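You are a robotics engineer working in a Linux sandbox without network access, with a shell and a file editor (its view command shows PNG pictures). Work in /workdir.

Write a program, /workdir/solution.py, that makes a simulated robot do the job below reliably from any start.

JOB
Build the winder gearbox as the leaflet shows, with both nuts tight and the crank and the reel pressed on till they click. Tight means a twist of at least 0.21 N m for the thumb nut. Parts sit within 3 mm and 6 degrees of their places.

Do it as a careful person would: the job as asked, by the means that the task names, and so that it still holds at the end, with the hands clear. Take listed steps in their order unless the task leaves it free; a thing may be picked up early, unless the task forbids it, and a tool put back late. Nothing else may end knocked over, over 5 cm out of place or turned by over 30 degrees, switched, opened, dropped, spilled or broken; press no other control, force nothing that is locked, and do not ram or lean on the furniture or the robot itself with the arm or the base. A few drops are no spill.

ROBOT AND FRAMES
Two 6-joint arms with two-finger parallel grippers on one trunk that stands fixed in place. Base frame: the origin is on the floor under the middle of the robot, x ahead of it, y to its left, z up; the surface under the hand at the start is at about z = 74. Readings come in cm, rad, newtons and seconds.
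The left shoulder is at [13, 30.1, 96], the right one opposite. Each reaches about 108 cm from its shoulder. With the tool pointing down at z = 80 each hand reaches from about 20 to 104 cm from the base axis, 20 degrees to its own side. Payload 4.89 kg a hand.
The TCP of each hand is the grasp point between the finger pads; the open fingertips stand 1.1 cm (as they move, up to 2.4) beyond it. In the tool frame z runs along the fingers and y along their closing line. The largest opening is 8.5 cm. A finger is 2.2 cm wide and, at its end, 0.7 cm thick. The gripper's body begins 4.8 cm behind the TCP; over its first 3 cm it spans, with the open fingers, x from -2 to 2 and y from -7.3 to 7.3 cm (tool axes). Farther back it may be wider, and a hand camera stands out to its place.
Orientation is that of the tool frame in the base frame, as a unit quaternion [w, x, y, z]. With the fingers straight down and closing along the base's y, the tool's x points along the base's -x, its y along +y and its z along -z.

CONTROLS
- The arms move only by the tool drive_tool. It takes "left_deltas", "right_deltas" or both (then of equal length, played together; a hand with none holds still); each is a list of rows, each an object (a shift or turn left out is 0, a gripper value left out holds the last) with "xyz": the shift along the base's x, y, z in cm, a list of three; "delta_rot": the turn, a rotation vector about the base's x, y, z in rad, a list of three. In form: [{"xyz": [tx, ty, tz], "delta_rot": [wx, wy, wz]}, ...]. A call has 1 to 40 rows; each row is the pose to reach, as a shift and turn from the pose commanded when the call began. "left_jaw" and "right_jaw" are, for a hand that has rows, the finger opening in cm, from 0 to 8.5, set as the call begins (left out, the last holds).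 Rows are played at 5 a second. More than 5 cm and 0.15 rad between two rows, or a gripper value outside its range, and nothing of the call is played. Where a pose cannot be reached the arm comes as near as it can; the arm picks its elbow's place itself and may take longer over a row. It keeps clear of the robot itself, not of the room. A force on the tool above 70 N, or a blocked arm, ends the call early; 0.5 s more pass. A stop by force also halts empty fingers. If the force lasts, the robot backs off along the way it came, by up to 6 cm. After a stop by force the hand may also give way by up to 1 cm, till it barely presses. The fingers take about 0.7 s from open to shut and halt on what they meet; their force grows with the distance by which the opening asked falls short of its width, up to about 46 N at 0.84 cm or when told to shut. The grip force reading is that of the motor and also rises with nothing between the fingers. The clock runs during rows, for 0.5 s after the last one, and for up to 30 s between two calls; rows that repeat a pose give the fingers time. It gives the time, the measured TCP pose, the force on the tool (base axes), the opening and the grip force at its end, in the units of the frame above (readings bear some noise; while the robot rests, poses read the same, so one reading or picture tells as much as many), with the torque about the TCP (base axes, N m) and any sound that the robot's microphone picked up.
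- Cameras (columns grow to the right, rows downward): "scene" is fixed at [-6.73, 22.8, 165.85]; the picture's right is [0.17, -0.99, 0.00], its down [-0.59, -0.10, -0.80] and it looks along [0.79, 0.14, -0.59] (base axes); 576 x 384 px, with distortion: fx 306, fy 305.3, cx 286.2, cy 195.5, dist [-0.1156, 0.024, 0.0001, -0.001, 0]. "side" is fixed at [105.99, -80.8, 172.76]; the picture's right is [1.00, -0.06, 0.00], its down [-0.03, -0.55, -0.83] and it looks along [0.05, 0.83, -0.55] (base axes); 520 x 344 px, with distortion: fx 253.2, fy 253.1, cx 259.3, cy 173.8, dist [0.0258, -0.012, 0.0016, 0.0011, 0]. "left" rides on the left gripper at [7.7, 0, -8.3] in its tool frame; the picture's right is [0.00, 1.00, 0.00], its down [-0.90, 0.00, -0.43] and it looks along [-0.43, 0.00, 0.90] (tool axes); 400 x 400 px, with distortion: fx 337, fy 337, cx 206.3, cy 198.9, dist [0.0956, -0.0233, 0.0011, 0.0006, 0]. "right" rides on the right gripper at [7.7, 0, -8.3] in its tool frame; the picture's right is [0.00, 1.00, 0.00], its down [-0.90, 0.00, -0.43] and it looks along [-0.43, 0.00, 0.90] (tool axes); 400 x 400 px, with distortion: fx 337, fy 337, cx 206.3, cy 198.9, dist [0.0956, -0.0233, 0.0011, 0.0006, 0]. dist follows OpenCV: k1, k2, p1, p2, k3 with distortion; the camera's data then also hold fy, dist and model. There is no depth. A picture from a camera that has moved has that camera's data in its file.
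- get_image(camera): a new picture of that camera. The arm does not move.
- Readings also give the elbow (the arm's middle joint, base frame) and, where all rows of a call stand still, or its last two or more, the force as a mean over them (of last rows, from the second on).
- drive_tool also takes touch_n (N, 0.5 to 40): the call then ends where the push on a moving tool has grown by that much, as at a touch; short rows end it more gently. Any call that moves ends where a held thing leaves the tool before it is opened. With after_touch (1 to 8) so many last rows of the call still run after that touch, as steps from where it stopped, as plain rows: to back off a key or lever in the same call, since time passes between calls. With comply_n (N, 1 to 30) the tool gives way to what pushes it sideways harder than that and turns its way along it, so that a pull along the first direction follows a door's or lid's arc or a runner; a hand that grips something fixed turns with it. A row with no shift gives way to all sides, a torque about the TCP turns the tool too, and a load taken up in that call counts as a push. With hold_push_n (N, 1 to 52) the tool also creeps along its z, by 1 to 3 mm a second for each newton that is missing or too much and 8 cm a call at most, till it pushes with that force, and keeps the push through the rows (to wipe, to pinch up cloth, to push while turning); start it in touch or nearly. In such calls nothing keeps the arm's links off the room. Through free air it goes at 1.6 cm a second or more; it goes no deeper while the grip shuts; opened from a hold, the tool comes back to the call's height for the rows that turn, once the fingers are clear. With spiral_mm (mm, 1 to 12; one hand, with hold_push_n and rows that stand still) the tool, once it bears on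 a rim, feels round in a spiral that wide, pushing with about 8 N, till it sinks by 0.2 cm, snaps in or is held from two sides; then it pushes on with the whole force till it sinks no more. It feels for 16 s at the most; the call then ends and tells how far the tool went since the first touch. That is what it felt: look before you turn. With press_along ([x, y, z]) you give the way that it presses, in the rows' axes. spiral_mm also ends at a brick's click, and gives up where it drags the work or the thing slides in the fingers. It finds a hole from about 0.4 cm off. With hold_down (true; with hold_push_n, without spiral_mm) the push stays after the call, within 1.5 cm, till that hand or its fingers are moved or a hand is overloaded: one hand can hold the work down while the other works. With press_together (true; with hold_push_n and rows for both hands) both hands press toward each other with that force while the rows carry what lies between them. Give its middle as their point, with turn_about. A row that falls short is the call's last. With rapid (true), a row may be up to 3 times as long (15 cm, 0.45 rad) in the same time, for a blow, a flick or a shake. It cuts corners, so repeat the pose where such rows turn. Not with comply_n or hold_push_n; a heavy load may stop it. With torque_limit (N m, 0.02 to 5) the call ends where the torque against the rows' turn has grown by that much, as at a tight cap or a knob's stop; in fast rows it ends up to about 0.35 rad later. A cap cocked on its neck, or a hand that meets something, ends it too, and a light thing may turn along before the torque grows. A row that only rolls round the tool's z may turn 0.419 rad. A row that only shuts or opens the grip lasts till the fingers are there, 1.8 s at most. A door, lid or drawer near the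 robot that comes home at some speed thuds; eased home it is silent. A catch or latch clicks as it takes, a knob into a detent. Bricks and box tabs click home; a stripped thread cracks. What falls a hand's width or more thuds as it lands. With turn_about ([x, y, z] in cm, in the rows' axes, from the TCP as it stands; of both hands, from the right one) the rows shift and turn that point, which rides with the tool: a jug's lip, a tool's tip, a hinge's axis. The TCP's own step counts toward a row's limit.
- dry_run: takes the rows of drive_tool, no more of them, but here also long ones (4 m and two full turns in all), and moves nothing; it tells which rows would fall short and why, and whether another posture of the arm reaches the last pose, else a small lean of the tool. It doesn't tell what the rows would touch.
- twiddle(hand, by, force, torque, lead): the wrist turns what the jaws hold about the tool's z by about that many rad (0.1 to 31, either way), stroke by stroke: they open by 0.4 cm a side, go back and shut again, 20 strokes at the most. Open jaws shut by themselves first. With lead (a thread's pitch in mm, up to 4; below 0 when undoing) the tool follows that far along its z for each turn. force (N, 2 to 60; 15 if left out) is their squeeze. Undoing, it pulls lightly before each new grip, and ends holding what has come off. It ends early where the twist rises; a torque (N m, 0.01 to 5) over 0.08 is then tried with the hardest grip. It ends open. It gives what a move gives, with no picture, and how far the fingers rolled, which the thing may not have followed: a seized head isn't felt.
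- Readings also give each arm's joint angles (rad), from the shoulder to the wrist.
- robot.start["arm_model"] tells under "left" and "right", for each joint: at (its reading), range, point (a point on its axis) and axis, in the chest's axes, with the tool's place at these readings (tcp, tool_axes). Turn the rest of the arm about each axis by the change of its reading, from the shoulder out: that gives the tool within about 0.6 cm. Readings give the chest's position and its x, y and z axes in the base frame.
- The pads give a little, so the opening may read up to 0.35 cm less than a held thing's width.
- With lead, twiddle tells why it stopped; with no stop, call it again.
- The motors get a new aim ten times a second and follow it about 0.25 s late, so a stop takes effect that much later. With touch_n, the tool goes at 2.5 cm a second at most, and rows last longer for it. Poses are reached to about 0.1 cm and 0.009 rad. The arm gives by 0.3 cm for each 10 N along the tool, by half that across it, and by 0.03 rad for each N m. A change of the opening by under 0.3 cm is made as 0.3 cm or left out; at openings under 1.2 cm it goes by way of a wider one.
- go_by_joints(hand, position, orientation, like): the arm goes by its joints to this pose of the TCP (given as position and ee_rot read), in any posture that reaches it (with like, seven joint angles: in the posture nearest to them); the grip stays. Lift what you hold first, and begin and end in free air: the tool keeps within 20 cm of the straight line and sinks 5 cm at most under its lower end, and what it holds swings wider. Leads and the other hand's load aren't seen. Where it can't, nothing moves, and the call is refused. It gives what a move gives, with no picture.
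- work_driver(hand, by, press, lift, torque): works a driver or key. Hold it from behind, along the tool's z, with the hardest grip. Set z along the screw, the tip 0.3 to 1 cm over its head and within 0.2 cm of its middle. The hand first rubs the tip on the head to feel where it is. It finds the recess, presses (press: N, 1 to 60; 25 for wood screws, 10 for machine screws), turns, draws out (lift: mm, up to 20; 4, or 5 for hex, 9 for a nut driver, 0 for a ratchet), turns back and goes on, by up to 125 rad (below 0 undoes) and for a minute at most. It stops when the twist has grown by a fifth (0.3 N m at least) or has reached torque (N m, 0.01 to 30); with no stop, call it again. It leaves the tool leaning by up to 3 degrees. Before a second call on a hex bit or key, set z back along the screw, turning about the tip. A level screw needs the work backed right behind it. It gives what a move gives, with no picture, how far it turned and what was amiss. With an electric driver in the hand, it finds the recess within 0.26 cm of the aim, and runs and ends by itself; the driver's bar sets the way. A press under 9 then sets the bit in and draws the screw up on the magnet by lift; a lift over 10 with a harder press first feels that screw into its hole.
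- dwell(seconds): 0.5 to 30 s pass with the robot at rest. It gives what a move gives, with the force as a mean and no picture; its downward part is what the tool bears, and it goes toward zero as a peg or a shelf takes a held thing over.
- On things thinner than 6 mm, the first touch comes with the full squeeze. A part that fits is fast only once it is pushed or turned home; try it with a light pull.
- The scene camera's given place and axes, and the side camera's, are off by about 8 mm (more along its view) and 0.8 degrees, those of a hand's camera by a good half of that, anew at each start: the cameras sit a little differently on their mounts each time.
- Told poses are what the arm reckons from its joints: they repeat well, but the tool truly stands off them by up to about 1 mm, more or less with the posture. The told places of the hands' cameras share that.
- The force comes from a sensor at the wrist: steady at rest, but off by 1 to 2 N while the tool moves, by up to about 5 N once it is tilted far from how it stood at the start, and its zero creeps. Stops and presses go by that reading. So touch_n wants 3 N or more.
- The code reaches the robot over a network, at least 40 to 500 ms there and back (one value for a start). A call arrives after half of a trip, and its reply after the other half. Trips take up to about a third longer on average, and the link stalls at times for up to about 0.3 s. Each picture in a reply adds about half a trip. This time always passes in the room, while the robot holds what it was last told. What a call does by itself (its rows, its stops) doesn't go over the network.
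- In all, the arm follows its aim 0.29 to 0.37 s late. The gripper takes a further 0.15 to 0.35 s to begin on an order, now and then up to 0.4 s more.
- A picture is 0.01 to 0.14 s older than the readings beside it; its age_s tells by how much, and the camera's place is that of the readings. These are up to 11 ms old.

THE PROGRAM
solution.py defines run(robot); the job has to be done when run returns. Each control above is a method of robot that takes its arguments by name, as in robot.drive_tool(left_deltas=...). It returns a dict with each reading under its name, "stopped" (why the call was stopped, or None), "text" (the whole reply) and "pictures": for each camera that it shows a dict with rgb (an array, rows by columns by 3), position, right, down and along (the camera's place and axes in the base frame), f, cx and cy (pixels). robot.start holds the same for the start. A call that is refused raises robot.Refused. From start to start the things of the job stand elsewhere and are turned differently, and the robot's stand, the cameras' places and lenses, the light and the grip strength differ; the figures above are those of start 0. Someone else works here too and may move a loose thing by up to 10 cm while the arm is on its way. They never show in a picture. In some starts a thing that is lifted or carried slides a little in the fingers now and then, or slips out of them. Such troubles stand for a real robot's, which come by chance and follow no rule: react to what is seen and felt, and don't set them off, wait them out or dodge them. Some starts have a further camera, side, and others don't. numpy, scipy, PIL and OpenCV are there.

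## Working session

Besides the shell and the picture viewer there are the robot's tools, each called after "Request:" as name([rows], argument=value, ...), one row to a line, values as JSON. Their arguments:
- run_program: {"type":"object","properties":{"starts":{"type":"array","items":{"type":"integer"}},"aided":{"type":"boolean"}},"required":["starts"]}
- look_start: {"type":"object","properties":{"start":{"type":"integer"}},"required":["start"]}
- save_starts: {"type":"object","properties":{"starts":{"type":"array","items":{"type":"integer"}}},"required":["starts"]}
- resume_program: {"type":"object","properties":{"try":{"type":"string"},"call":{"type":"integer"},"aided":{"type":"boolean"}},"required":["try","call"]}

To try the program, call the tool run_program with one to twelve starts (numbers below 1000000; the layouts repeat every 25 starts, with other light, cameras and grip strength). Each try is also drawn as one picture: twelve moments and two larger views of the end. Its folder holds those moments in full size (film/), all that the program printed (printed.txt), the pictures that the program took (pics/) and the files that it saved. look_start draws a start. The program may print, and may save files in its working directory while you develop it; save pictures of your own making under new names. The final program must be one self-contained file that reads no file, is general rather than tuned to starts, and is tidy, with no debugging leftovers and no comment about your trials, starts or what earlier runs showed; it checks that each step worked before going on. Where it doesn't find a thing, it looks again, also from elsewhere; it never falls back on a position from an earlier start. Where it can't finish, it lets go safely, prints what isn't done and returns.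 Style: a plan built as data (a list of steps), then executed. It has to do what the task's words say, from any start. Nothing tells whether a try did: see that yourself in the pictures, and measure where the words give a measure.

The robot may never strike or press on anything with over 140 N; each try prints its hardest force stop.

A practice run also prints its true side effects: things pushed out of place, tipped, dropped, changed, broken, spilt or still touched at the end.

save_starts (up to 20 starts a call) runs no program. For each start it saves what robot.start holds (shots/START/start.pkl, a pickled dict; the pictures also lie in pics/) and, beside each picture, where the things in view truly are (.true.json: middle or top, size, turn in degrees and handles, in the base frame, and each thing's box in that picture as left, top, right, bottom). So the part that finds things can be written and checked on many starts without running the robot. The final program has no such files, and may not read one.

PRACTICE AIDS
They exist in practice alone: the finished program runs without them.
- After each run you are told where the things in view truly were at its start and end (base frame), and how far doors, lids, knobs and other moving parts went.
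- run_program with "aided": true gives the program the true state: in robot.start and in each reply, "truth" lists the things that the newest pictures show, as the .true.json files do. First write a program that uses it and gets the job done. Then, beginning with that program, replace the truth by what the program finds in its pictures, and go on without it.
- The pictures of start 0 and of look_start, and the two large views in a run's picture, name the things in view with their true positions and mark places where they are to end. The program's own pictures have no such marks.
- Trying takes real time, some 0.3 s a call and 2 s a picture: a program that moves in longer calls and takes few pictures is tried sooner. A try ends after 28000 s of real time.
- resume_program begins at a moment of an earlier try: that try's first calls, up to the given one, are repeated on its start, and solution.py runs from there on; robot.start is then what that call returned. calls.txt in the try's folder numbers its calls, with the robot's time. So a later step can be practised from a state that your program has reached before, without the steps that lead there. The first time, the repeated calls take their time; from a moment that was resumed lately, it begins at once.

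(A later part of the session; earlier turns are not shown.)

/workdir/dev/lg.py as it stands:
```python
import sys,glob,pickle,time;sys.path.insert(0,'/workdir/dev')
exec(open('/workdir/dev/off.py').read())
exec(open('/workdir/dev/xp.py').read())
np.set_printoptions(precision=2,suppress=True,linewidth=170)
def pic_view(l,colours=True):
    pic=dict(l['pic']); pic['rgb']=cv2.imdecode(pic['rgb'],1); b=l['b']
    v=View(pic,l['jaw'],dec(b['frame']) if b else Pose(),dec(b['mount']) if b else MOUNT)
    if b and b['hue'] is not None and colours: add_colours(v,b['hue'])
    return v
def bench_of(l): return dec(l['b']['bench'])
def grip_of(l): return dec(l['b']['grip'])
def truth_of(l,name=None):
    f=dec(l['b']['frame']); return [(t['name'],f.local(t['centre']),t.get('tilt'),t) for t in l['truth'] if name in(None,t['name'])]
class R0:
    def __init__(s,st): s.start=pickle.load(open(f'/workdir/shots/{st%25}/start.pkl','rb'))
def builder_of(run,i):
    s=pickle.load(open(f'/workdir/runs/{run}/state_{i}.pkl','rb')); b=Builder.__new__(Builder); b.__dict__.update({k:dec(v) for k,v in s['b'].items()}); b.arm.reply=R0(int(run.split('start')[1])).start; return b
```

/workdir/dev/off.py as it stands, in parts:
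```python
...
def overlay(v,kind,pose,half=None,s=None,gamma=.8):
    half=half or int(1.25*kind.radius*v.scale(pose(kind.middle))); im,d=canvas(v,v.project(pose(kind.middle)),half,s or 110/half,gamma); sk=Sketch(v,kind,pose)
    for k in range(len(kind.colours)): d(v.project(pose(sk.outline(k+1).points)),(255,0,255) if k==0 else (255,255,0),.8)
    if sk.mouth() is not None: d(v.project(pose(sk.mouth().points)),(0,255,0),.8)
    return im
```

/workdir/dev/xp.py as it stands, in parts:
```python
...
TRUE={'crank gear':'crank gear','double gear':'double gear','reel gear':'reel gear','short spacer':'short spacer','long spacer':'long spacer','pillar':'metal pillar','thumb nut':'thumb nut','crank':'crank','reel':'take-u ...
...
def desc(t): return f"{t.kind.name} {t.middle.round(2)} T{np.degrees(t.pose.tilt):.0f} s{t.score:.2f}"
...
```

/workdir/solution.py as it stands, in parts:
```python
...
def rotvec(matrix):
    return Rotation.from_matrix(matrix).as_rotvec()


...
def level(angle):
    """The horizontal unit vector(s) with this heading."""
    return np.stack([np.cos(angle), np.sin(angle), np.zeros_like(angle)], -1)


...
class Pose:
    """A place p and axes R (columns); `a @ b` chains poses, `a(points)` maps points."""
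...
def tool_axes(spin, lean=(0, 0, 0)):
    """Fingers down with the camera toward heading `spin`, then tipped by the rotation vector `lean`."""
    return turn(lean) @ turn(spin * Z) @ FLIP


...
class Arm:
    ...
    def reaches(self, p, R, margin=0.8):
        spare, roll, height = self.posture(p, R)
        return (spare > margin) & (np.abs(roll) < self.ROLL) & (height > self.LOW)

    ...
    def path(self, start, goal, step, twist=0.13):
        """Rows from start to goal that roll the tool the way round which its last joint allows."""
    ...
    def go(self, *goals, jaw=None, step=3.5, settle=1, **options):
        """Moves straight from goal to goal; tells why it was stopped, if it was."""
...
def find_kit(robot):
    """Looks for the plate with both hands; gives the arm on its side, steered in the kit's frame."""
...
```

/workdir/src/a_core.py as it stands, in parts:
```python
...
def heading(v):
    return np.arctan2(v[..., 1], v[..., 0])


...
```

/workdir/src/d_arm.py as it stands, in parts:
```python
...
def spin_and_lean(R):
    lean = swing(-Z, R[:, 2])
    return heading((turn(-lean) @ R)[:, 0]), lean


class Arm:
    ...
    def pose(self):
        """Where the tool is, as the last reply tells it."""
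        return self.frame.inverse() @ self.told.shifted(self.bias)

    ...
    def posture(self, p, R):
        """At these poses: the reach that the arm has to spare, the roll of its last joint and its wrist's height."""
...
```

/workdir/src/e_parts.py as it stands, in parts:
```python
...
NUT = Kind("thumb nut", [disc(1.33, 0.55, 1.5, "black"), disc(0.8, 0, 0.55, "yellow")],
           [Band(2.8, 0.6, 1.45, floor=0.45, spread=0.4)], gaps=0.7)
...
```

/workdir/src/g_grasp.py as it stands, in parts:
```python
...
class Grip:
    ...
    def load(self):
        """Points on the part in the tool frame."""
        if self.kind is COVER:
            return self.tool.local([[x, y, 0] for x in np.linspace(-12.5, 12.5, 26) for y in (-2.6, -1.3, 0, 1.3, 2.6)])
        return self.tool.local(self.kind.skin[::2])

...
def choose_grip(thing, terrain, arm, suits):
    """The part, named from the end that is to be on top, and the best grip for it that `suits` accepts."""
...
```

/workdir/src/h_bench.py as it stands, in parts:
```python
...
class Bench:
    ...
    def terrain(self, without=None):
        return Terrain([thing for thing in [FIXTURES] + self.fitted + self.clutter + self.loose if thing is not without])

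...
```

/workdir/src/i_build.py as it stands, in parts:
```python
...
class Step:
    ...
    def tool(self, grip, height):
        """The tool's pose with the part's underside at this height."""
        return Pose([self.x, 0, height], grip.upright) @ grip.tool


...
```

View /workdir/dev/a.png

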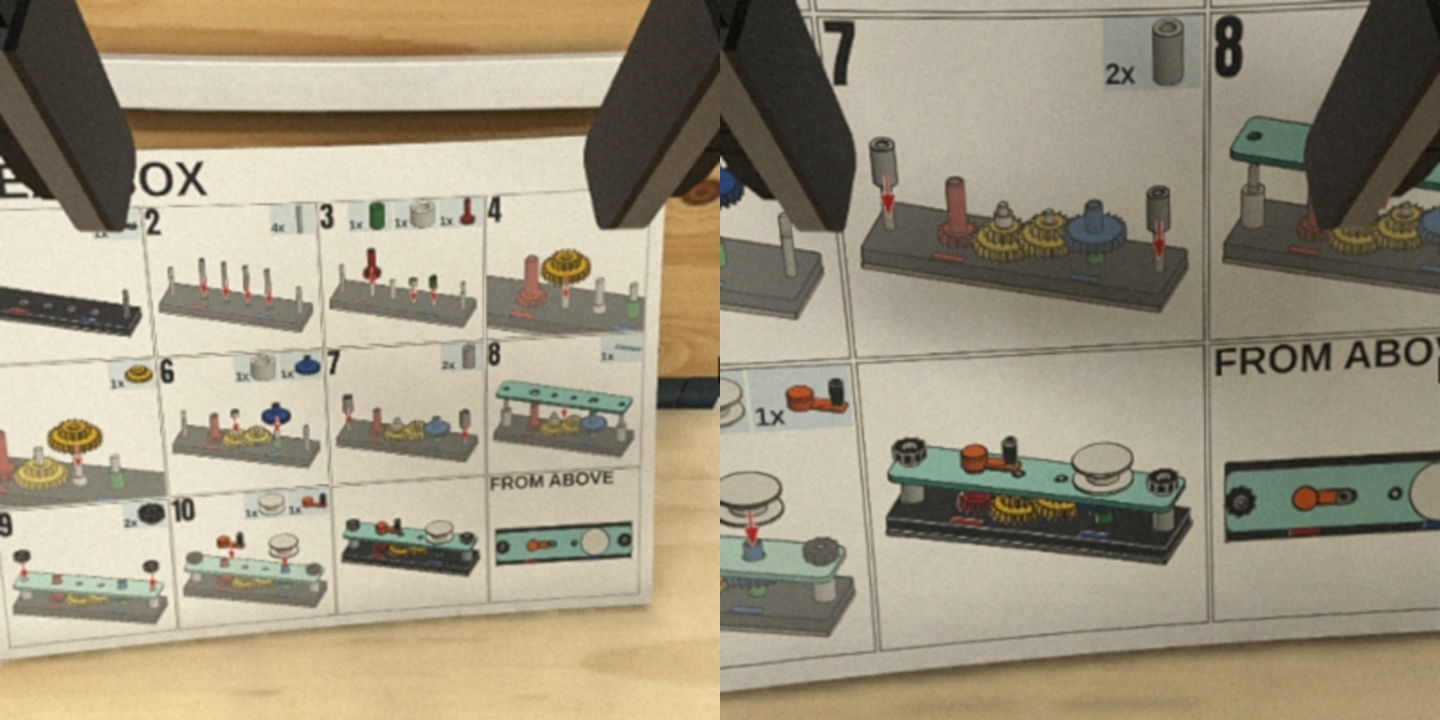

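```bash
cd /workdir; grep -rh "commanded" runs/*/printed.txt runs/*/trace.txt 2>/dev/null | sed 's/.*\(.\{60\}commanded.*\)/\1/' | cut -c1-260 | sort | uniq -c | sort -rn | head -8; cat runs/016_start1/printed.txt | cut -c1-250 | tail -40; tail -30 runs/015_start1/trace.txt | cut -c1-260
```

```text
      8  the force on the tool changed by as much as was asked; the commanded pose now lies on the row's line, as far along as the tool got
      4 d): it sank and bears again, or is held from two sides; the commanded pose is now the measured one
      2 ped in row 2 (left hand): the held thing left the tool; the commanded pose is now the measured one; trying again
      1 s limit at 90 N (the readings are from after the stop); the commanded pose is now the measured one; trying again
      1 s limit at 90 N (the readings are from after the stop); the commanded pose is now the measured one [ 3.69  4.75 14.34] F[ 0.8 -0.4 -1. ] w8.53 | heard: thud stops so far: 1, the hardest at 90 N stopped in row 7 (left hand): the force on the tool passed its lim
      1 ped in row 2 (left hand): the held thing left the tool; the commanded pose is now the measured one [22.79 -1.46 11.09] F[ 1.3  0.1 -0.6] w0.00 | stopped in row 2 (left hand): the held thing left the tool
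      1 ped in row 2 (left hand): the held thing left the tool; the commanded pose is now the measured one [20.73 -4.94 11.17] F[0.6 0.3 0.4] w0.00 | stopped in row 2 (left hand): the held thing left the tool
0 [-5.7   0.01  9.84] F[ 7.1 -5.6 41.5] w0.00 | heard: snap gf 31.9 [('crank', [-4.4, 0.0, 7.6]), ('gearbox b', [-0.0, -0.0, 3.6])]
up [-5.7  -0.    9.86] F[1.8 0.3 9.5] w0.00 |  gf 31.5 [('crank', [-4.4, 0.0, 7.6]), ('gearbox b', [-0.0, -0.0, 3.6])]
up [-5.66 -0.09 11.1 ] F[0.7 0.4 0. ] w0.00 |  gf 28.1 [('crank', [-4.4, 0.0, 7.6]), ('gearbox b', [-0.0, -0.0, 3.6])]
open [-5.67 -0.08 11.09] F[0.5 0.2 0.1] w8.53 |  gf 0.0 [('crank', [-4.4, 0.0, 7.6]), ('gearbox b', [-0.0, -0.0, 3.6])]
[372 t1029 p90]   twiddle h-seat 0.33 xy [-0.06  0.11] F[0.6 0.4 0.1] w4.11 | fingers rolled: 0.157 strokes: 2 stopped: the twist at the wrist rose to the torque asked for
[376 t1033 p91]   left truth-est [-0.   -0.09 -0.05] T0
[376 t1033 p91] STEP 16 crank at x = -5.7 cm
[380 t1040 p93]   inspect crank [ 28.45 -11.41   0.58] T106 s0.82 -> crank [ 28.52 -11.48   0.42] T98 s0.78 truth-est [ 0.02 -0.11 -0.01] T98
[386 t1055 p94]   picked w2.16/2.2 pitch60 rest0 true0 tip[ 0.19 -0.28  1.24]
[397 t1076 p96]   inspect crank [25.96 -4.91  1.38] T1 s2.00 -> crank [25.96 -4.84  1.48] T0 s0.82 truth-est [-0.04 -0.03  0.03] T0
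[403 t1090 p97]   picked w2.21/2.2 pitch0 rest0 true1 tip[ 0.01 -0.01  0.29]
[406 t1095 p98]   held truth-est [ 0.02 -0.07 -0.  ] T0
[408 t1098 p98]   down h-seat 0.83 xy [0.01 0.1 ] F[ 0.8 -0.4  0.5] w2.21 | stopped in row 6 (left hand): the force on the tool changed by as much as was asked
[409 t1102 p98]   ! drive_tool the left tool went since the first touch: [0.0, 0.02, -0.68] stopped in row 3 (left hand): it sank and bears again, or is held from two sides
[409 t1102 p98]   spiral h-seat 0.14 xy [-0.02  0.09] F[1.3 0.  1.3] w2.21 | the left tool went since the first touch: [0.0, 0.02, -0.68] stopped in row 3 (left hand): it sank and bears again, or is held from two sides
[410 t1105 p98]   press h-seat 0.12 xy [-0.04  0.1 ] F[ 4.  -3.2 18.6] w2.21 | 
[414 t1110 p99]   left truth-est [-0.01  0.03  0.13] T0
[417 t1117 p99]   tips 30 0.010090286588468445 [ 5.74 -5.86 30.  ]
[421 t1125 p99]   ! drive_tool heard: snap
[421 t1125 p99]   tips 42 -0.09990971341153099 [ 7.08 -5.65 41.5 ]
[422 t1127 p99] STEP 17 reel at x = +5.7 cm
[424 t1130 p99]   ! drive_tool heard: thud stops so far: 1, the hardest at 90 N stopped in row 7 (left hand): the force on the tool passed its limit at 90 N (the readings are from after the stop)
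[424 t1130 p99]   TROUBLE a move was cut short: stopped in row 7 (left hand): the force on the tool passed its limit at 90 N (the readings are from after the stop); the commanded pose is now the measured one [ 3.69  4.75 14.34] F[ 0.8 -0.4 -1. ] w8.53 | heard:
[430 t1138 p101]   inspect reel [27.05 12.08  1.1 ] T0 s0.92 -> reel [27.16 11.98  1.1 ] T0 s0.90 truth-est [ 0.   -0.02  0.  ] T0
[436 t1150 p102]   picked w5.15/5.2 pitch0 rest0 true1 tip[ 0.03 -0.    0.22]
[439 t1154 p103]   held truth-est [ 0.01 -0.01  0.01] T0
[441 t1158 p103]   down h-seat 1.12 xy [-0.04  0.01] F[0.3 0.3 0.6] w5.15 | stops so far: 1, the hardest at 90 N stopped in row 5 (left hand): the force on the tool changed by as much as was asked
[442 t1164 p103]   ! drive_tool the left tool went since the first touch: [0.22, 0.14, -0.85] stops so far: 1, the hardest at 90 N stopped in row 3 (left hand): it sank and bears again, or is held from two sides
[442 t1164 p103]   spiral h-seat 0.25 xy [-0.34  0.1 ] F[0.3 0.  1.2] w5.15 | the left tool went since the first touch: [0.22, 0.14, -0.85] stops so far: 1, the hardest at 90 N stopped in row 3 (left hand): it sank and bears again, or is held from 
[443 t1167 p103]   press h-seat 0.22 xy [-0.37  0.18] F[ 3.  -3.  19.8] w5.15 | stops so far: 1, the hardest at 90 N
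[447 t1172 p104]   left truth-est [-0.3   0.18  0.2 ] T1
[451 t1181 p104]   tips 30 0.06227953133139863 [ 3.82 -2.96 30.1 ]
[455 t1189 p104]   ! drive_tool heard: snap stops so far: 1, the hardest at 90 N
[455 t1189 p104]   tips 42 -0.06772046866859682 [ 4.11 -4.09 42.9 ]
```

```bash
cd /workdir; for s in 0 1 2 3 4 5 6 7; do echo "== $s"; grep -E "STEP|  down |spiral h" runs/015_start$s/trace.txt | sed -E 's/.*STEP ([0-9]+).*/\n\1:/; s/.* down h-seat ([-0-9.]+).*/d\1/; s/.* spiral h-seat ([-0-9.]+).*/s\1/' | tr '\n' ' ' | sed 's/  / /g'; echo; done; grep -A12 "STEP 14" runs/015_start2/trace.txt | cut -c1-220
```

```text
== 0
 0: d0.00 1: d-0.03 2: d1.05 s0.02 3: d1.03 s0.02 4: d0.02 5: d-0.01 6: d0.05 7: d0.84 s-0.02 8: d0.85 s-0.01 9: d-0.05 10: d0.73 s-0.01 11: d0.06 12: d-0.01 13: d0.03 14: d0.71 15: d0.73 16: d0.72 s0.09 17: d0.09 
== 1
 0: d0.02 1: d0.02 2: d0.04 3: d0.02 4: d0.01 5: d-0.09 6: d-0.02 7: d0.83 s0.52 d0.54 s-0.00 8: d0.94 s0.08 9: d-0.01 10: d0.06 11: d4.98 s-0.06 12: d-0.06 13: d0.00 14: d0.75 15: d1.42 s0.77 16: d0.83 s0.14 17: d1.12 s0.25 
== 2
 0: d1.02 s0.01 1: d0.93 s-0.03 2: d1.00 s0.02 3: d0.95 s0.01 4: d-0.04 5: d-0.05 6: d-0.02 7: d0.85 s0.01 8: d-0.08 9: d-0.03 10: d0.81 s-0.10 11: d-0.02 12: d3.44 s-0.00 13: d-0.04 14: d0.71 15:   spy.step=i; save(spy,b,i); spy.say('STEP',i,PLAN[i]); b.carry_out(PLAN[i]) 
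== 3
 0: d0.97 s-0.06 1: d-0.03 2: d-0.02 3: d0.97 s-0.02 4: d0.03 5: d-0.01 6: d-0.06 7: d0.80 s-0.03 8: d0.83 s-0.03 9: d-0.01 10: d-0.05 11: d4.99 s-0.02 12: d3.36 s-0.06 13: d-0.03 14: d0.75 15: d0.78 16:   spy.step=i; save(spy,b,i); spy.say('STEP',i,PLAN[i]); b.carry_out(PLAN[i]) 
== 4
 0: d-0.02 1: d0.88 s-0.04 2: d1.01 s-0.02 3: d1.07 s-0.01 4: d1.62 s1.51 d1.50 s0.97 d0.98 s0.54 d-0.01 5: d-0.05 6: d-0.04 7: d0.02 8: d-0.03 9: d0.01 10: d0.81 s0.02 11: d3.43 s0.01 12: d2.47 s-0.04 13: d-0.03 14: d1.32 s0.71 15: d0.76 16: d0.77 s0.16 17: d0.11 
== 5
 0: d0.94 s-0.02 1: d0.99 s-0.00 2: d0.86 s-0.07 3: d-0.03 4: d0.01 5: d0.01 6: d-0.01 7: d0.86 s0.49 d0.50 s0.51 d0.51 s0.45 d-0.01 8: d-0.05 9: d0.02 10: d0.78 s0.28 d0.29 s-0.10 11: d3.41 s-0.03 12: d4.98 s-0.04 13: d-0.01 14: d0.71 15:   spy.step=i; save(spy,b,i); spy.say('STEP',i,PLAN[i]); b.carry_out(PLAN[i]) 
== 6
 0: d0.06 1: d0.88 s-0.04 2: d0.02 3: d-0.03 4: d0.04 5: d-0.03 6: d-0.19 7: d0.02 8: d-0.04 9: d-0.03 10: d0.06 11: d3.39 s-0.03 12: d0.01 13: d0.15 s-0.03 14: d1.34 s0.73 15: d0.75 16: d0.79 s0.12 17: d0.17 
== 7
 0: d0.01 1: d-0.01 2: d0.99 s0.03 3: d1.02 s0.04 4: d-0.01 5: d-0.02 6: d-0.02 7: d-0.05 8: d0.84 s-0.03 9: d-0.11 10: d0.74 s-0.01 11: d-0.01 12: d5.05 s0.03 13: d0.02 14: d1.32 s0.71 15: d1.35 s0.77 16: d0.81 s0.14 17: d0.78 s0.13 
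[345 t596 p84] STEP 14 thumb nut at x = -11.2 cm
[350 t602 p86]   inspect thumb nut [18.63  8.31  0.75] T0 s0.80 -> thumb nut [18.57  8.29  0.75] T0 s0.85 truth-est [-0.04  0.09 -0.03] T0
[356 t612 p87]   picked w2.81/2.8 pitch0 rest0 true1 tip[-0.02  0.04  0.52]
[359 t616 p88]   held truth-est [-0.13  0.07  0.  ] T0
[361 t620 p88]   down h-seat 0.71 xy [-0.01 -0.01] F[-0.4 -1.3  0.7] w2.81 | stopped in row 8 (right hand): the force on the tool changed by as much as was asked
[362 t672 p88]   twiddle h-seat 0.58 xy [ 0.   -0.03] F[-0.5 -0.2  0. ] w4.13 | fingers rolled: 12.497 strokes: 6
[363 t725 p88]   twiddle h-seat 0.33 xy [ 0.03 -0.02] F[-0.3 -0.6  0.4] w4.13 | fingers rolled: 12.497 strokes: 6
[364 t778 p88]   twiddle h-seat 0.12 xy [-0.02 -0.02] F[-0.4 -0.6  0. ] w4.13 | fingers rolled: 12.497 strokes: 6
[365 t792 p88]   ! twiddle fingers rolled: 0.314 strokes: 2 stopped: the twist at the wrist rose to the torque asked for
[365 t792 p88]   twiddle h-seat 0.13 xy [-0.05 -0.02] F[ 0.1 -0.3  0. ] w4.13 | fingers rolled: 0.314 strokes: 2 stopped: the twist at the wrist rose to the torque asked for
[369 t796 p89]   left truth-est [-0.07  0.07 -0.03] T0
[369 t796 p89] STEP 15 thumb nut at x = +11.2 cm
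[373 t803 p91]   inspect thumb nut [34.73 -0.56  0.21] T53 s0.74 -> thumb nut [34.77 -0.53  0.2 ] T50 s0.70 truth-est [-0.04  0.01  0.02] T49
```

```bash
cd /workdir; grep -A14 "STEP 15" runs/015_start2/trace.txt | cut -c1-200 | tail -13; cat > dev/t1.py <<'E'
exec(open('/workdir/dev/lg.py').read())
L=load('015_start2'); ls=[l for l in L if l['step']==15][:6]
ims=[]
for l in ls:
    v=pic_view(l); B=bench_of(l); t=[t for t in B.loose if t.kind is NUT][0]
    print(l['name'],desc(t),t.pose.axis,[(c,tl,tt['yaw']) for _,c,tl,tt in truth_of(l,'thumb nut')], v.tool.p, v.tool.R[:,1],v.tool.axis)
    ims.append(overlay(v,NUT,t.pose,half=70,s=3))
cv2.imwrite('/workdir/dev/a.png',np.vstack([np.hstack(ims[:3]),np.hstack(ims[3:])]))
E
python3 dev/t1.py
```

```text
[378 t810 p92]   TROUBLE the fingers closed to 0.00 cm, which is not the thumb nut [34.65  2.33  7.96] F[ 0.  -0.5  0.1] w0.00 | 
[384 t817 p94]   inspect thumb nut [34.78 -0.55  0.15] T48 s0.45 -> thumb nut [34.76 -0.57  0.1 ] T48 s0.70 truth-est [-0.03  0.05  0.11] T49
[389 t823 p95]   TROUBLE the fingers closed to 0.00 cm, which is not the thumb nut [34.63  2.35  8.29] F[ 0.  -0.2  0.6] w0.00 | 
[395 t830 p97]   inspect thumb nut [34.76 -0.57  0.08] T46 s0.45 -> thumb nut [34.76 -0.58  0.08] T48 s0.70 truth-est [-0.03  0.06  0.14] T49
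[400 t837 p98]   TROUBLE the fingers closed to 0.00 cm, which is not the thumb nut [34.62  2.3   7.81] F[-0.1 -0.1  0.2] w0.00 | 
[406 t844 p100]   inspect thumb nut [34.76 -0.59  0.07] T47 s0.45 -> thumb nut [34.76 -0.57  0.11] T47 s0.70 truth-est [-0.03  0.05  0.1 ] T49
[411 t851 p101]   TROUBLE the fingers closed to 0.00 cm, which is not the thumb nut [34.32  2.56  8.37] F[ 0.  -0.4  0.3] w0.00 | 
[417 t858 p103]   inspect thumb nut [34.76 -0.57  0.12] T47 s0.45 -> thumb nut [34.78 -0.56  0.12] T50 s0.69 truth-est [-0.05  0.04  0.1 ] T49
[422 t864 p104]   TROUBLE the fingers closed to 0.00 cm, which is not the thumb nut [34.52  2.43  7.95] F[-0.1  0.1  0.3] w0.00 | 
[428 t872 p106]   inspect thumb nut [34.78 -0.55  0.13] T48 s0.45 -> thumb nut [34.77 -0.58  0.07] T47 s0.69 truth-est [-0.04  0.05  0.14] T49
[433 t878 p107]   TROUBLE the fingers closed to 0.00 cm, which is not the thumb nut [34.34  2.58  8.37] F[-0.2  0.1 -0.2] w0.00 | 
[439 t886 p109]   inspect thumb nut [34.78 -0.56  0.08] T45 s0.45 -> thumb nut [34.78 -0.56  0.14] T49 s0.70 truth-est [-0.05  0.04  0.08] T49
[444 t892 p110]   TROUBLE the fingers closed to 0.00 cm, which is not the thumb nut [34.65  2.3   7.86] F[-0.1  0.2  0.4] w0.00 | 
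pick/pick/find/inspect/inspect thumb nut [34.73 -0.56  0.21] T53 s0.74 [ 0.8  -0.02  0.6 ] [(array([34.73, -0.52,  0.22]), 49, 46.0), (array([-11.27,   0.07,   6.42]), 0, -53.0)] [36.16 -6.11  9.96] [ 0.36 -0.93 -0.  ] [ 0.  0. -1.]
pick/pick/find/inspect/inspect thumb nut [34.73 -0.56  0.21] T53 s0.74 [ 0.8  -0.02  0.6 ] [(array([34.73, -0.52,  0.22]), 49, 46.0), (array([-11.27,   0.07,   6.42]), 0, -53.0)] [31.97  4.41 10.  ] [ 0.36 -0.93 -0.  ] [ 0.  0. -1.]
pick/pick thumb nut [34.77 -0.53  0.2 ] T50 s0.70 [ 0.77 -0.    0.64] [(array([34.73, -0.52,  0.22]), 49, 46.0), (array([-11.27,   0.07,   6.42]), 0, -53.0)] [34.66  2.33  7.96] [ 0.21 -0.98 -0.07] [-0.28  0.   -0.96]
pick/pick/find/inspect/inspect thumb nut [21.87 21.28  0.17] T52 s0.45 [-0.75  0.25  0.62] [(array([34.73, -0.52,  0.22]), 49, 46.0), (array([-11.27,   0.07,   6.42]), 0, -53.0)] [36.11 -6.12  9.94] [ 0.36 -0.93  0.  ] [ 0. -0. -1.]
pick/pick/find/inspect/inspect thumb nut [21.87 21.28  0.17] T52 s0.45 [-0.75  0.25  0.62] [(array([34.73, -0.52,  0.22]), 49, 46.0), (array([-11.27,   0.07,   6.42]), 0, -53.0)] [32.02  4.42  9.9 ] [ 0.36 -0.93 -0.  ] [-0.  0. -1.]
pick/pick thumb nut [34.76 -0.57  0.1 ] T48 s0.70 [0.75 0.02 0.66] [(array([34.73, -0.52,  0.22]), 49, 46.0), (array([-11.27,   0.07,   6.42]), 0, -53.0)] [34.65  2.34  8.29] [ 0.21 -0.98 -0.05] [-0.29 -0.01 -0.96]
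```

View /workdir/dev/a.png

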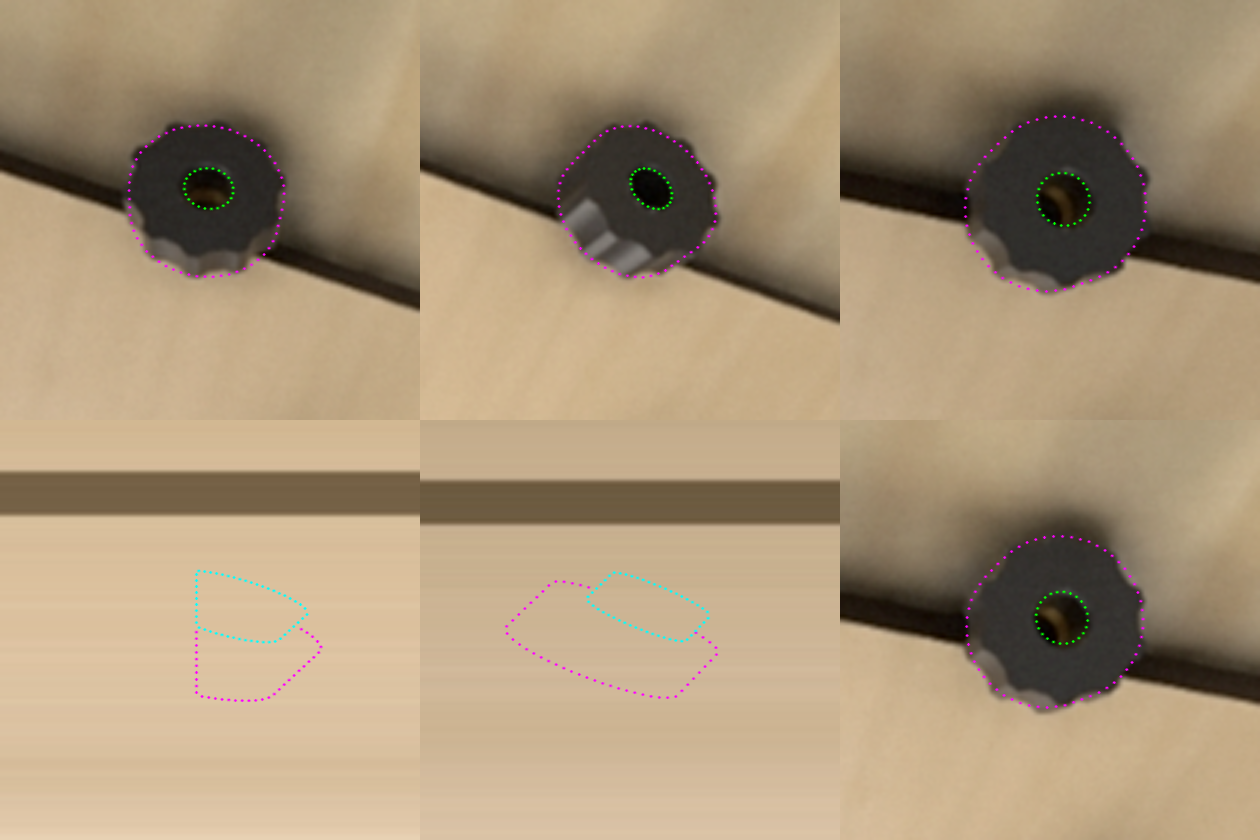

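```bash
cd /workdir; cat > dev/t1.py <<'E'
exec(open('/workdir/dev/lg.py').read())
b=builder_of('015_start2',15); a=b.arm
print(a.frame.p,np.degrees(heading(a.frame.R[:,0])),a.hub_in_base,a.frame([34.7,-.5,.2]))
t=[t for t in b.bench.loose if t.kind is NUT][0]
th,g=choose_grip(t,b.bench.terrain(t),a,lambda g:True); T=th.pose@g.tool; print(T.p,T.axis,T.R[:,0],a.posture(T.p,T.R)); TB=a.frame@T; print(TB.p,TB.axis,TB.R[:,0],'wrist',TB.p-24.2*TB.axis)
m=a.reply['arm_model']['right']; print({k:np.round(v,2).tolist() for k,v in m.items()})
import json
for st in range(25):
    P=[]
    for f in glob.glob(f'/workdir/shots/{st}/pics/*.true.json'):
        P+=[(t['name'],t['centre']) for t in json.load(open(f))['things']]
    base=[p for n,p in P if 'base' in n]
    P=[(n,p) for n,p in P if n in TRUE.values()]
    n,p=min(P,key=lambda x:np.hypot(*x[1][:2])); print(st,base[:1],n,p)
E
python3 dev/t1.py; cat dev/kin.py
```

```text
[ 71.93 -30.43  74.98] 179.98446076872347 [  6.   -41.99  96.  ] [ 37.23 -29.92  75.18]
[36.41 -0.59  1.81] [-0.68  0.01 -0.73] [ 0.73 -0.01 -0.68] (np.float64(72.1238182821995), np.float64(-0.0382092377122674), np.float64(12.722239443458413))
[ 35.52 -29.83  76.79] [ 0.68 -0.01 -0.73] [-0.73  0.01 -0.68] wrist [ 19.05 -29.5   94.51]
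def wrap(a): return (a + np.pi) % (2 * np.pi) - np.pi
class Kin:
    """Closed-form kinematics of one arm with its elbow up and its wrist out."""
    UPPER, FORE, SIDE, WRIST, TOOL = 42.5, 39.2, 13.4, 10.0, 24.2
    def __init__(s, start, hand):
        m = start['arm_model'][hand]
        s.hub = np.array(m['point'][0]) + start['chest position']
        s.sign = -1.0 if hand == 'left' else 1.0
    def solve(s, p, R):
        """returns (spare reach, q1, q5, q6)"""
        p, R = np.asarray(p, float), np.asarray(R, float)
        z = R[..., 2]
        w = p - s.TOOL * z - s.hub
        rad = np.hypot(w[..., 0], w[..., 1])
        az = np.arctan2(w[..., 1], w[..., 0]) - s.sign * np.arcsin(np.minimum(s.SIDE / rad, 1))
        out = np.stack([np.cos(az), np.sin(az), 0 * az], -1)
        n = np.stack([-np.sin(az), np.cos(az), 0 * az], -1)
        a5 = np.cross(z, n); a5 /= np.linalg.norm(a5, axis=-1, keepdims=True)
        w4 = w - s.WRIST * a5
        reach = np.hypot((w4 * out).sum(-1), w4[..., 2])
        q6 = s.sign * np.arctan2((a5 * R[..., 1]).sum(-1), -(a5 * R[..., 0]).sum(-1))
        return s.UPPER + s.FORE - reach, s.sign * az, q6Traceback (most recent call last):
  File "/workdir/dev/t1.py", line 6, in <module>
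    m=a.reply['arm_model']['right']; print({k:np.round(v,2).tolist() for k,v in m.items()})
                                              ~~~~~~~~^^^^^
    return _wrapfunc(a, 'round', decimals=decimals, out=out)
    return _wrapit(obj, method, *args, **kwds)
    result = getattr(arr, method)(*args, **kwds)
numpy._core._exceptions._UFuncOutputCastingError: Cannot cast ufunc 'multiply' output from dtype('float64') to dtype('bool') with casting rule 'same_kind'
```

```bash
cd /workdir; cat > dev/m6.py <<'E'

import pickle
def run(robot):
    arm=find_kit(robot); rng=np.random.default_rng(1); out=[]
    arm.go(Pose([0,0,20],tool_axes(0)),settle=2)
    while len(out)<350:
        p=np.array([rng.uniform(-40,40) if rng.random()<.3 else rng.uniform(15,42),rng.uniform(-14,22),rng.choice([1,2,4,10,20])])
        R=tool_axes(rng.uniform(-3.1,3.1),level(rng.uniform(0,6.3))*rng.uniform(0,1.1))
        goal=Pose(p,R); sp,roll,h=arm.posture(p,R)
        if not arm.reaches(p,R) or (sp<35 and rng.random()<.7): continue
        rows=arm.path(arm.aim,goal,15,0.4); start=arm.aim_in_base
        d=[{"xyz":((arm.frame@g).p-start.p).tolist(),"delta_rot":rotvec((arm.frame@g).R@start.R.T).tolist()} for g in rows]
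        try: r=robot.dry_run(**{arm.hand+'_deltas':d}); t=r['text']
        except robot.Refused as e: t='REFUSED '+str(e)
        B=arm.frame@goal; out.append(dict(p=p,R=R,bp=B.p,bR=B.R,sp=sp,roll=roll,h=h,text=t,hand=arm.hand,hub=arm.hub_in_base,n=len(rows)))
    print({k:v for k,v in r.items() if k!='text'}); pickle.dump(out,open('dry.pkl','wb'))
E
cat src/[a-y]_*.py dev/m6.py > solution.py; python3 - <<'E'
import pickle,numpy as np
s=pickle.load(open('/workdir/shots/2/start.pkl','rb')); m=s['arm_model']['right']
for k,v in m.items(): print(k,v)
E
```

```text
at [-0.57491, -0.148, 0.0, 1.89595, 1.74934, 1.5701, -0.57561]
range [[-2.96706, 2.96706], [-1.65806, 1.95477], [0.0, 0.0], [0.03491, 2.86234], [-1.15192, 4.76475], [-2.96706, 2.96706], [-3.05433, 3.05433]]
point [[6.0, -42.0, 0.0], [13.5, -30.42, 0.0], [13.5, -30.42, 0.0], [1.12, -38.0, 42.04], [33.51, -58.99, 35.13], [40.41, -48.33, 35.13], [48.82, -53.77, 25.14]]
axis [[0.0, 0.0, 1.0], [0.5437, 0.8393, 0.0], [0.0, 0.0, 0.0], [0.5437, 0.8393, 0.0], [-0.5437, -0.8393, 0.0], [-0.8393, 0.5437, -0.0014], [0.0016, -0.0001, -1.0]]
slides [False, False, False, False, False, False, False]
tcp [48.84, -53.77, 10.94]
tool_axes [[-1.0, -0.0008, -0.0016], [-0.0008, 1.0, -0.0001], [0.0016, -0.0001, -1.0]]
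```

Request:
run_program(starts=[2,0])

```text
start 2: the program ran to its end; ended at 37 s after 355 calls; force stops 0; side effects: none; picture: runs/017_start2/film.png
truly, at the start (base frame, cm): steel axle middle [97.2, -44.0, 77.5], turned -180.0 degrees; steel axle middle [93.2, -44.0, 77.5], turned -180.0 degrees; steel axle middle [89.2, -44.0, 77.5], turned -180.0 degrees; crank gear middle [93.4, -18.3, 76.9], turned -54.0 degrees; short spacer middle [55.7, -21.4, 75.5], turned 14.0 degrees; long spacer middle [73.0, -19.7, 75.0], turned 173.0 degrees; double gear middle [84.6, -21.4, 76.0], turned 8.0 degrees; double gear middle [102.6, -20.8, 76.0], turned -86.0 degrees; reel gear middle [104.9, -27.8, 76.5], turned -12.0 degrees; metal pillar middle [38.8, -25.4, 76.5], turned 35.0 degrees; metal pillar middle [45.6, -38.9, 76.5], turned 60.0 degrees; acrylic cover middle [72.0, -42.5, 76.5], turned -180.0 degrees; thumb nut middle [37.3, -29.9, 75.3], turned 52.0 degrees; thumb nut middle [53.4, -38.8, 75.7], turned -53.0 degrees; crank middle [48.0, -26.8, 75.9], turned 68.0 degrees; take-up reel middle [52.8, -52.8, 75.1], turned 147.0 degrees
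truly, at the end (base frame, cm): steel axle middle [101.2, -44.0, 77.5], turned -180.0 degrees; steel axle middle [97.2, -44.0, 77.5], turned -180.0 degrees; steel axle middle [93.2, -44.0, 77.5], turned -180.0 degrees; crank gear middle [93.4, -18.3, 76.9], turned -54.0 degrees; short spacer middle [55.7, -21.4, 75.5], turned 14.0 degrees; long spacer middle [73.0, -19.7, 75.0], turned 173.0 degrees; double gear middle [84.6, -21.4, 76.0], turned 8.0 degrees; double gear middle [102.6, -20.8, 76.0], turned -86.0 degrees; reel gear middle [104.9, -27.8, 76.5], turned -12.0 degrees; metal pillar middle [38.8, -25.4, 76.5], turned 35.0 degrees; metal pillar middle [45.6, -38.9, 76.5], turned 60.0 degrees; acrylic cover middle [72.0, -42.5, 76.5], turned -180.0 degrees; thumb nut middle [37.3, -29.9, 75.3], turned 52.0 degrees; thumb nut middle [53.4, -38.8, 75.7], turned -53.0 degrees; crank middle [48.0, -26.8, 75.9], turned 68.0 degrees; take-up reel middle [52.8, -52.8, 75.1], turned 147.0 degrees
{'stopped': None, 'every row is in reach': '', 'pictures': {}}

start 0: the program ran to its end; ended at 53 s after 355 calls; force stops 0; side effects: none; picture: runs/017_start0/film.png
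truly, at the start (base frame, cm): crank gear middle [81.2, 56.6, 77.5], turned 162.0 degrees; short spacer middle [57.5, 10.5, 75.5], turned -35.0 degrees; long spacer middle [64.8, 16.8, 76.0], turned 104.0 degrees; double gear middle [87.9, 47.6, 76.0], turned -70.0 degrees; double gear middle [100.2, 58.7, 75.7], turned -79.0 degrees; reel gear middle [73.3, 51.1, 76.5], turned -157.0 degrees; short spacer middle [55.2, 8.6, 75.5], turned -20.0 degrees; metal pillar middle [60.7, 15.7, 76.5], turned -59.0 degrees; metal pillar middle [54.2, 4.9, 75.5], turned 18.0 degrees; acrylic cover middle [81.0, 27.9, 76.5], turned -135.0 degrees; thumb nut middle [52.9, 32.2, 75.2], turned 38.0 degrees; thumb nut middle [54.5, 20.6, 75.7], turned 120.0 degrees; crank middle [45.3, 22.0, 75.9], turned 105.0 degrees; take-up reel middle [89.2, 25.8, 75.8], turned 49.0 degrees; address label middle [52.5, -3.7, 81.5], turned -135.0 degrees; label feeder middle [55.9, -7.1, 77.7], turned -135.0 degrees
truly, at the end (base frame, cm): crank gear middle [81.2, 56.6, 77.5], turned 162.0 degrees; short spacer middle [57.5, 10.5, 75.5], turned -35.0 degrees; long spacer middle [64.8, 16.8, 76.0], turned 104.0 degrees; double gear middle [87.9, 47.6, 76.0], turned -70.0 degrees; double gear middle [100.2, 58.7, 75.7], turned -79.0 degrees; reel gear middle [73.3, 51.1, 76.5], turned -157.0 degrees; metal pillar middle [60.7, 15.7, 76.5], turned -59.0 degrees; metal pillar middle [54.2, 4.9, 75.5], turned 18.0 degrees; acrylic cover middle [81.0, 27.9, 76.5], turned -135.0 degrees; thumb nut middle [52.9, 32.2, 75.2], turned 38.0 degrees; thumb nut middle [54.5, 20.6, 75.7], turned 120.0 degrees; crank middle [45.3, 22.0, 75.9], turned 105.0 degrees; take-up reel middle [89.2, 25.8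, 75.8], turned 49.0 degrees; gearbox base middle [72.5, 36.4, 78.6], turned -135.0 degrees; gearbox kit board middle [75.3, 33.6, 75.1], turned -135.0 degrees; address label middle [52.5, -3.7, 81.5], turned -135.0 degrees
{'stopped': None, 'left hand would fall short': 'row 10, 11, 12, 13 (row 10: joint 6 at its end (1 is at the shoulder); short by 0.7 cm and 0.925 rad; another posture of the arm reaches the last pose)', 'pictures': {}}
```

```bash
cd /workdir; cat > dev/t1.py <<'E'
exec(open('/workdir/dev/lg.py').read())
import re,collections
D=sum((pickle.load(open(f'/workdir/runs/017_start{s}/dry.pkl','rb')) for s in (2,0)),[])
C=collections.defaultdict(list)
for d in D:
    m=re.search(r'\(row \d+: ([^;)]*)',d['text']); last=m and re.search(r'row ([\d, ]+) \(',d['text']).group(1).split(', ')[-1]==str(d['n'])
    w=d['bp']-24.2*d['bR'][:,2]; d['w']=w; d['rad']=np.hypot(*(w-d['hub'])[:2])
    C[(d['hand'],m.group(1)[:45] if m else d['text'][:30],bool(last))].append(d)
for k,v in sorted(C.items()):
    f=lambda key:np.percentile([key(d) for d in v],[0,10,50,90,100]).round(1)
    print(k,len(v),'spare',f(lambda d:d['sp']),'rad',f(lambda d:d['rad']),'|roll|',f(lambda d:abs(d['roll'])))
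E
python3 dev/t1.py
```

```text
('left', 'every row is in reach', False) 294 spare [ 1.  12.9 38.7 53.4 66.2] rad [26.5 38.5 51.6 77.1 89. ] |roll| [0.  0.2 1.2 2.4 2.9]
('left', 'joint 6 at its end (1 is at the shoulder', True) 54 spare [ 5.4 16.9 38.8 53.3 66.6] rad [24.2 39.8 52.8 72.6 86.2] |roll| [1.5 2.  2.5 2.9 2.9]
('left', "the arm would meet the robot's body", True) 2 spare [40.  43.1 55.4 67.7 70.8] rad [22.9 25.8 37.3 48.8 51.7] |roll| [0.2 0.3 0.5 0.6 0.7]
('right', 'every row is in reach', False) 310 spare [ 3.6 36.4 49.7 62.7 67.3] rad [21.9 29.3 41.  53.9 88.7] |roll| [0.  0.4 1.4 2.5 2.9]
('right', 'joint 6 at its end (1 is at the shoulder', True) 7 spare [ 1.5 31.8 54.  60.4 60.8] rad [13.1 16.2 33.3 58.5 90.4] |roll| [2.  2.1 2.8 2.9 2.9]
('right', "the arm would meet the robot's body", True) 33 spare [60.8 65.1 70.3 76.3 78. ] rad [ 8.  12.2 22.1 26.5 28.5] |roll| [0.  0.3 1.6 2.3 2.7]
```

```bash
cd /workdir; cat >> dev/t1.py <<'E'
for k,v in C.items():
    if 'joint 6' in k[1]:
        for d in v[:14]:
            s,l=spin_and_lean(d['R']); print(k[0],d['p'].round(0),f"roll {d['roll']:.2f} spin {s:.2f} lean {l[:2].round(2)} sp {d['sp']:.0f} rad {d['rad']:.0f} n{d['n']}",d['text'][27:150])
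    if 'body' in k[1] and k[0]=='left':
        for d in v: print(d['p'],d['bp'],d['w'],d['h'],d['sp'],d['text'])
v=C[('left','every row is in reach',False)]; print(np.histogram([d['roll'] for d in v],np.arange(-3,3.1,.5))[0])
E
python3 dev/t1.py | tail -25
```

```text
('right', "the arm would meet the robot's body", True) 33 spare [60.8 65.1 70.3 76.3 78. ] rad [ 8.  12.2 22.1 26.5 28.5] |roll| [0.  0.3 1.6 2.3 2.7]
right [40. 14. 20.] roll 2.88 spin 2.22 lean [-0.14  0.36] sp 60 rad 18 n12 : row 10, 11, 12 (row 10: joint 6 at its end (1 is at the shoulder); short by 0.4 cm and 0.419 rad; no clear posture reache
right [31. 16. 20.] roll 2.08 spin 2.82 lean [-0.74  0.52] sp 54 rad 31 n11 : row 10, 11 (row 10: joint 6 at its end (1 is at the shoulder); short by 0.7 cm and 0.925 rad; another posture of the arm 
right [27. 16. 20.] roll 2.72 spin 2.28 lean [-0.78  0.52] sp 52 rad 35 n13 : row 11, 12, 13 (row 11: joint 6 at its end (1 is at the shoulder); short by 0.3 cm and 0.576 rad; another posture of the 
right [34.  4. 10.] roll 2.86 spin 2.97 lean [-0.37 -0.24] sp 52 rad 37 n10 : row 10 (row 10: joint 6 at its end (1 is at the shoulder); short by 0.3 cm and 0.384 rad; another posture of the arm reac
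right [39. 15. 20.] roll 2.01 spin 1.72 lean [-0.32  0.85] sp 59 rad 13 n14 : row 10, 11, 12, 13, 14 (row 10: joint 6 at its end (1 is at the shoulder); short by 0.4 cm and 0.454 rad; no clear postur
right [-20.   7.   2.] roll 2.90 spin 3.03 lean [-0.59 -0.21] sp 1 rad 90 n10 : row 10 (row 10: joint 6 at its end (1 is at the shoulder); short by 0.2 cm and 0.297 rad; another posture of the arm reac
right [34. 19.  1.] roll 2.80 spin 2.84 lean [ 0.   -0.05] sp 61 rad 33 n9 : row 9 (row 9: joint 6 at its end (1 is at the shoulder); short by 0.4 cm and 0.419 rad; another posture of the arm reache
left [11. 15.  1.] roll 2.45 spin 2.87 lean [0.31 0.43] sp 29 rad 63 n10  row 10 (row 10: joint 6 at its end (1 is at the shoulder); short by 0.4 cm and 0.733 rad; another posture of the arm reach
left [40. -7. 20.] roll 2.27 spin 3.03 lean [ 0.03 -0.39] sp 41 rad 45 n10  row 10 (row 10: joint 6 at its end (1 is at the shoulder); short by 0.8 cm and 0.995 rad; another posture of the arm reach
left [27. -6.  4.] roll 2.90 spin 2.51 lean [0.33 0.04] sp 54 rad 40 n11  row 10, 11 (row 10: joint 6 at its end (1 is at the shoulder); short by 0.4 cm and 0.611 rad; another posture of the arm r
left [22. 12.  1.] roll 2.74 spin 2.88 lean [ 0.07 -0.78] sp 20 rad 72 n11  row 11 (row 11: joint 6 at its end (1 is at the shoulder); short by 0.4 cm and 0.524 rad; another posture of the arm reach
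left [28.  3. 10.] roll 2.86 spin 2.30 lean [0.3  0.36] sp 45 rad 48 n12  row 10, 11, 12 (row 10: joint 6 at its end (1 is at the shoulder); short by 0.4 cm and 0.873 rad; another posture of the a
left [19.  2.  2.] roll 2.33 spin 3.02 lean [-0.52 -0.36] sp 18 rad 73 n10  row 10 (row 10: joint 6 at its end (1 is at the shoulder); short by 0.5 cm and 0.977 rad; another posture of the arm reach
left [39. 18. 10.] roll 1.71 spin 3.03 lean [-0.26  0.44] sp 15 rad 76 n10  row 10 (row 10: joint 6 at its end (1 is at the shoulder); short by 1.2 cm and 1.361 rad; another posture of the arm reach
left [35.  5. 10.] roll 2.20 spin 2.94 lean [ 0.1  -0.13] sp 37 rad 55 n9  row 9 (row 9: joint 6 at its end (1 is at the shoulder); short by 0.8 cm and 1.012 rad; another posture of the arm reaches
left [ 20. -11.   4.] roll 2.94 spin 2.68 lean [ 0.06 -0.21] sp 45 rad 48 n10  row 9, 10 (row 9: joint 6 at its end (1 is at the shoulder); short by 0.4 cm and 0.663 rad; another posture of the arm rea
left [40.  6. 10.] roll 2.49 spin 2.63 lean [ 0.45 -0.32] sp 44 rad 48 n11  row 10, 11 (row 10: joint 6 at its end (1 is at the shoulder); short by 0.8 cm and 0.908 rad; another posture of the arm r
left [ 29. -13.  20.] roll 2.53 spin 2.77 lean [0.35 0.5 ] sp 59 rad 30 n11  row 10, 11 (row 10: joint 6 at its end (1 is at the shoulder); short by 0.5 cm and 0.82 rad; another posture of the arm re
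left [29. 14. 10.] roll 2.28 spin 2.64 lean [-0.77  0.04] sp 6 rad 83 n12  row 11, 12 (row 11: joint 6 at its end (1 is at the shoulder); short by 0.7 cm and 1.187 rad; another posture of the arm r
left [26. -3.  4.] roll 2.76 spin 2.75 lean [ 0.01 -0.41] sp 37 rad 55 n10  row 9, 10 (row 9: joint 6 at its end (1 is at the shoulder); short by 0.6 cm and 0.855 rad; another posture of the arm rea
left [36.  3.  1.] roll 2.43 spin 2.83 lean [ 0.39 -0.3 ] sp 46 rad 47 n10  row 10 (row 10: joint 6 at its end (1 is at the shoulder); short by 0.6 cm and 0.733 rad; another posture of the arm reach
[ 38.7 -13.9  10. ] [35.38 18.51 84.97] [ 20.98  24.69 103.42] 22.030227388415195 70.76982853043273 left hand would fall short: row 4 (row 4: the arm would meet the robot's body; short by 5.4 cm and 0.14 rad; another posture of the arm reaches the last pose)
[36.71 -0.85 20.  ] [46.1  10.82 94.97] [ 31.38  -3.04 108.26] 32.99015913187684 40.013229429794926 left hand would fall short: row 5 (row 5: the arm would meet the robot's body; short by 0.6 cm and 0.017 rad; no clear posture reaches the last pose from here; it does with the tool turned by [-0.209, 0.07, -0.14] rad about the base axes)
[23 28 25 29 27 37 28 31 26 28 12  0]
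```

```bash
cd /workdir; cat >> dev/t1.py <<'E'
import matplotlib; matplotlib.use('Agg'); import matplotlib.pyplot as plt
fig,ax=plt.subplots(1,2,figsize=(13,6))
for k,v in C.items():
    if 'joint 6' in k[1]: continue
    c='r' if 'body' in k[1] else 'g'; m='o' if k[0]=='left' else 'x'
    ax[0].scatter([d['w'][0] for d in v],[d['w'][1]*(1 if k[0]=='left' else -1) for d in v],c=c,marker=m,s=12); ax[1].scatter([d['sp'] for d in v],[d['rad'] for d in v],c=c,marker=m,s=12)
ax[0].set_xlim(0,60);ax[0].set_ylim(-20,60);ax[1].set_xlim(35,80);ax[1].set_ylim(0,55);ax[0].grid();ax[1].grid();plt.tight_layout();plt.savefig('/workdir/dev/a.png',dpi=70)
E
python3 dev/t1.py | tail -1 | cut -c1-200
```

```text
[23 28 25 29 27 37 28 31 26 28 12  0]Traceback (most recent call last):
  File "/workdir/dev/t1.py", line 19, in <module>
    import matplotlib; matplotlib.use('Agg'); import matplotlib.pyplot as plt
    ^^^^^^^^^^^^^^^^^
ModuleNotFoundError: No module named 'matplotlib'
```

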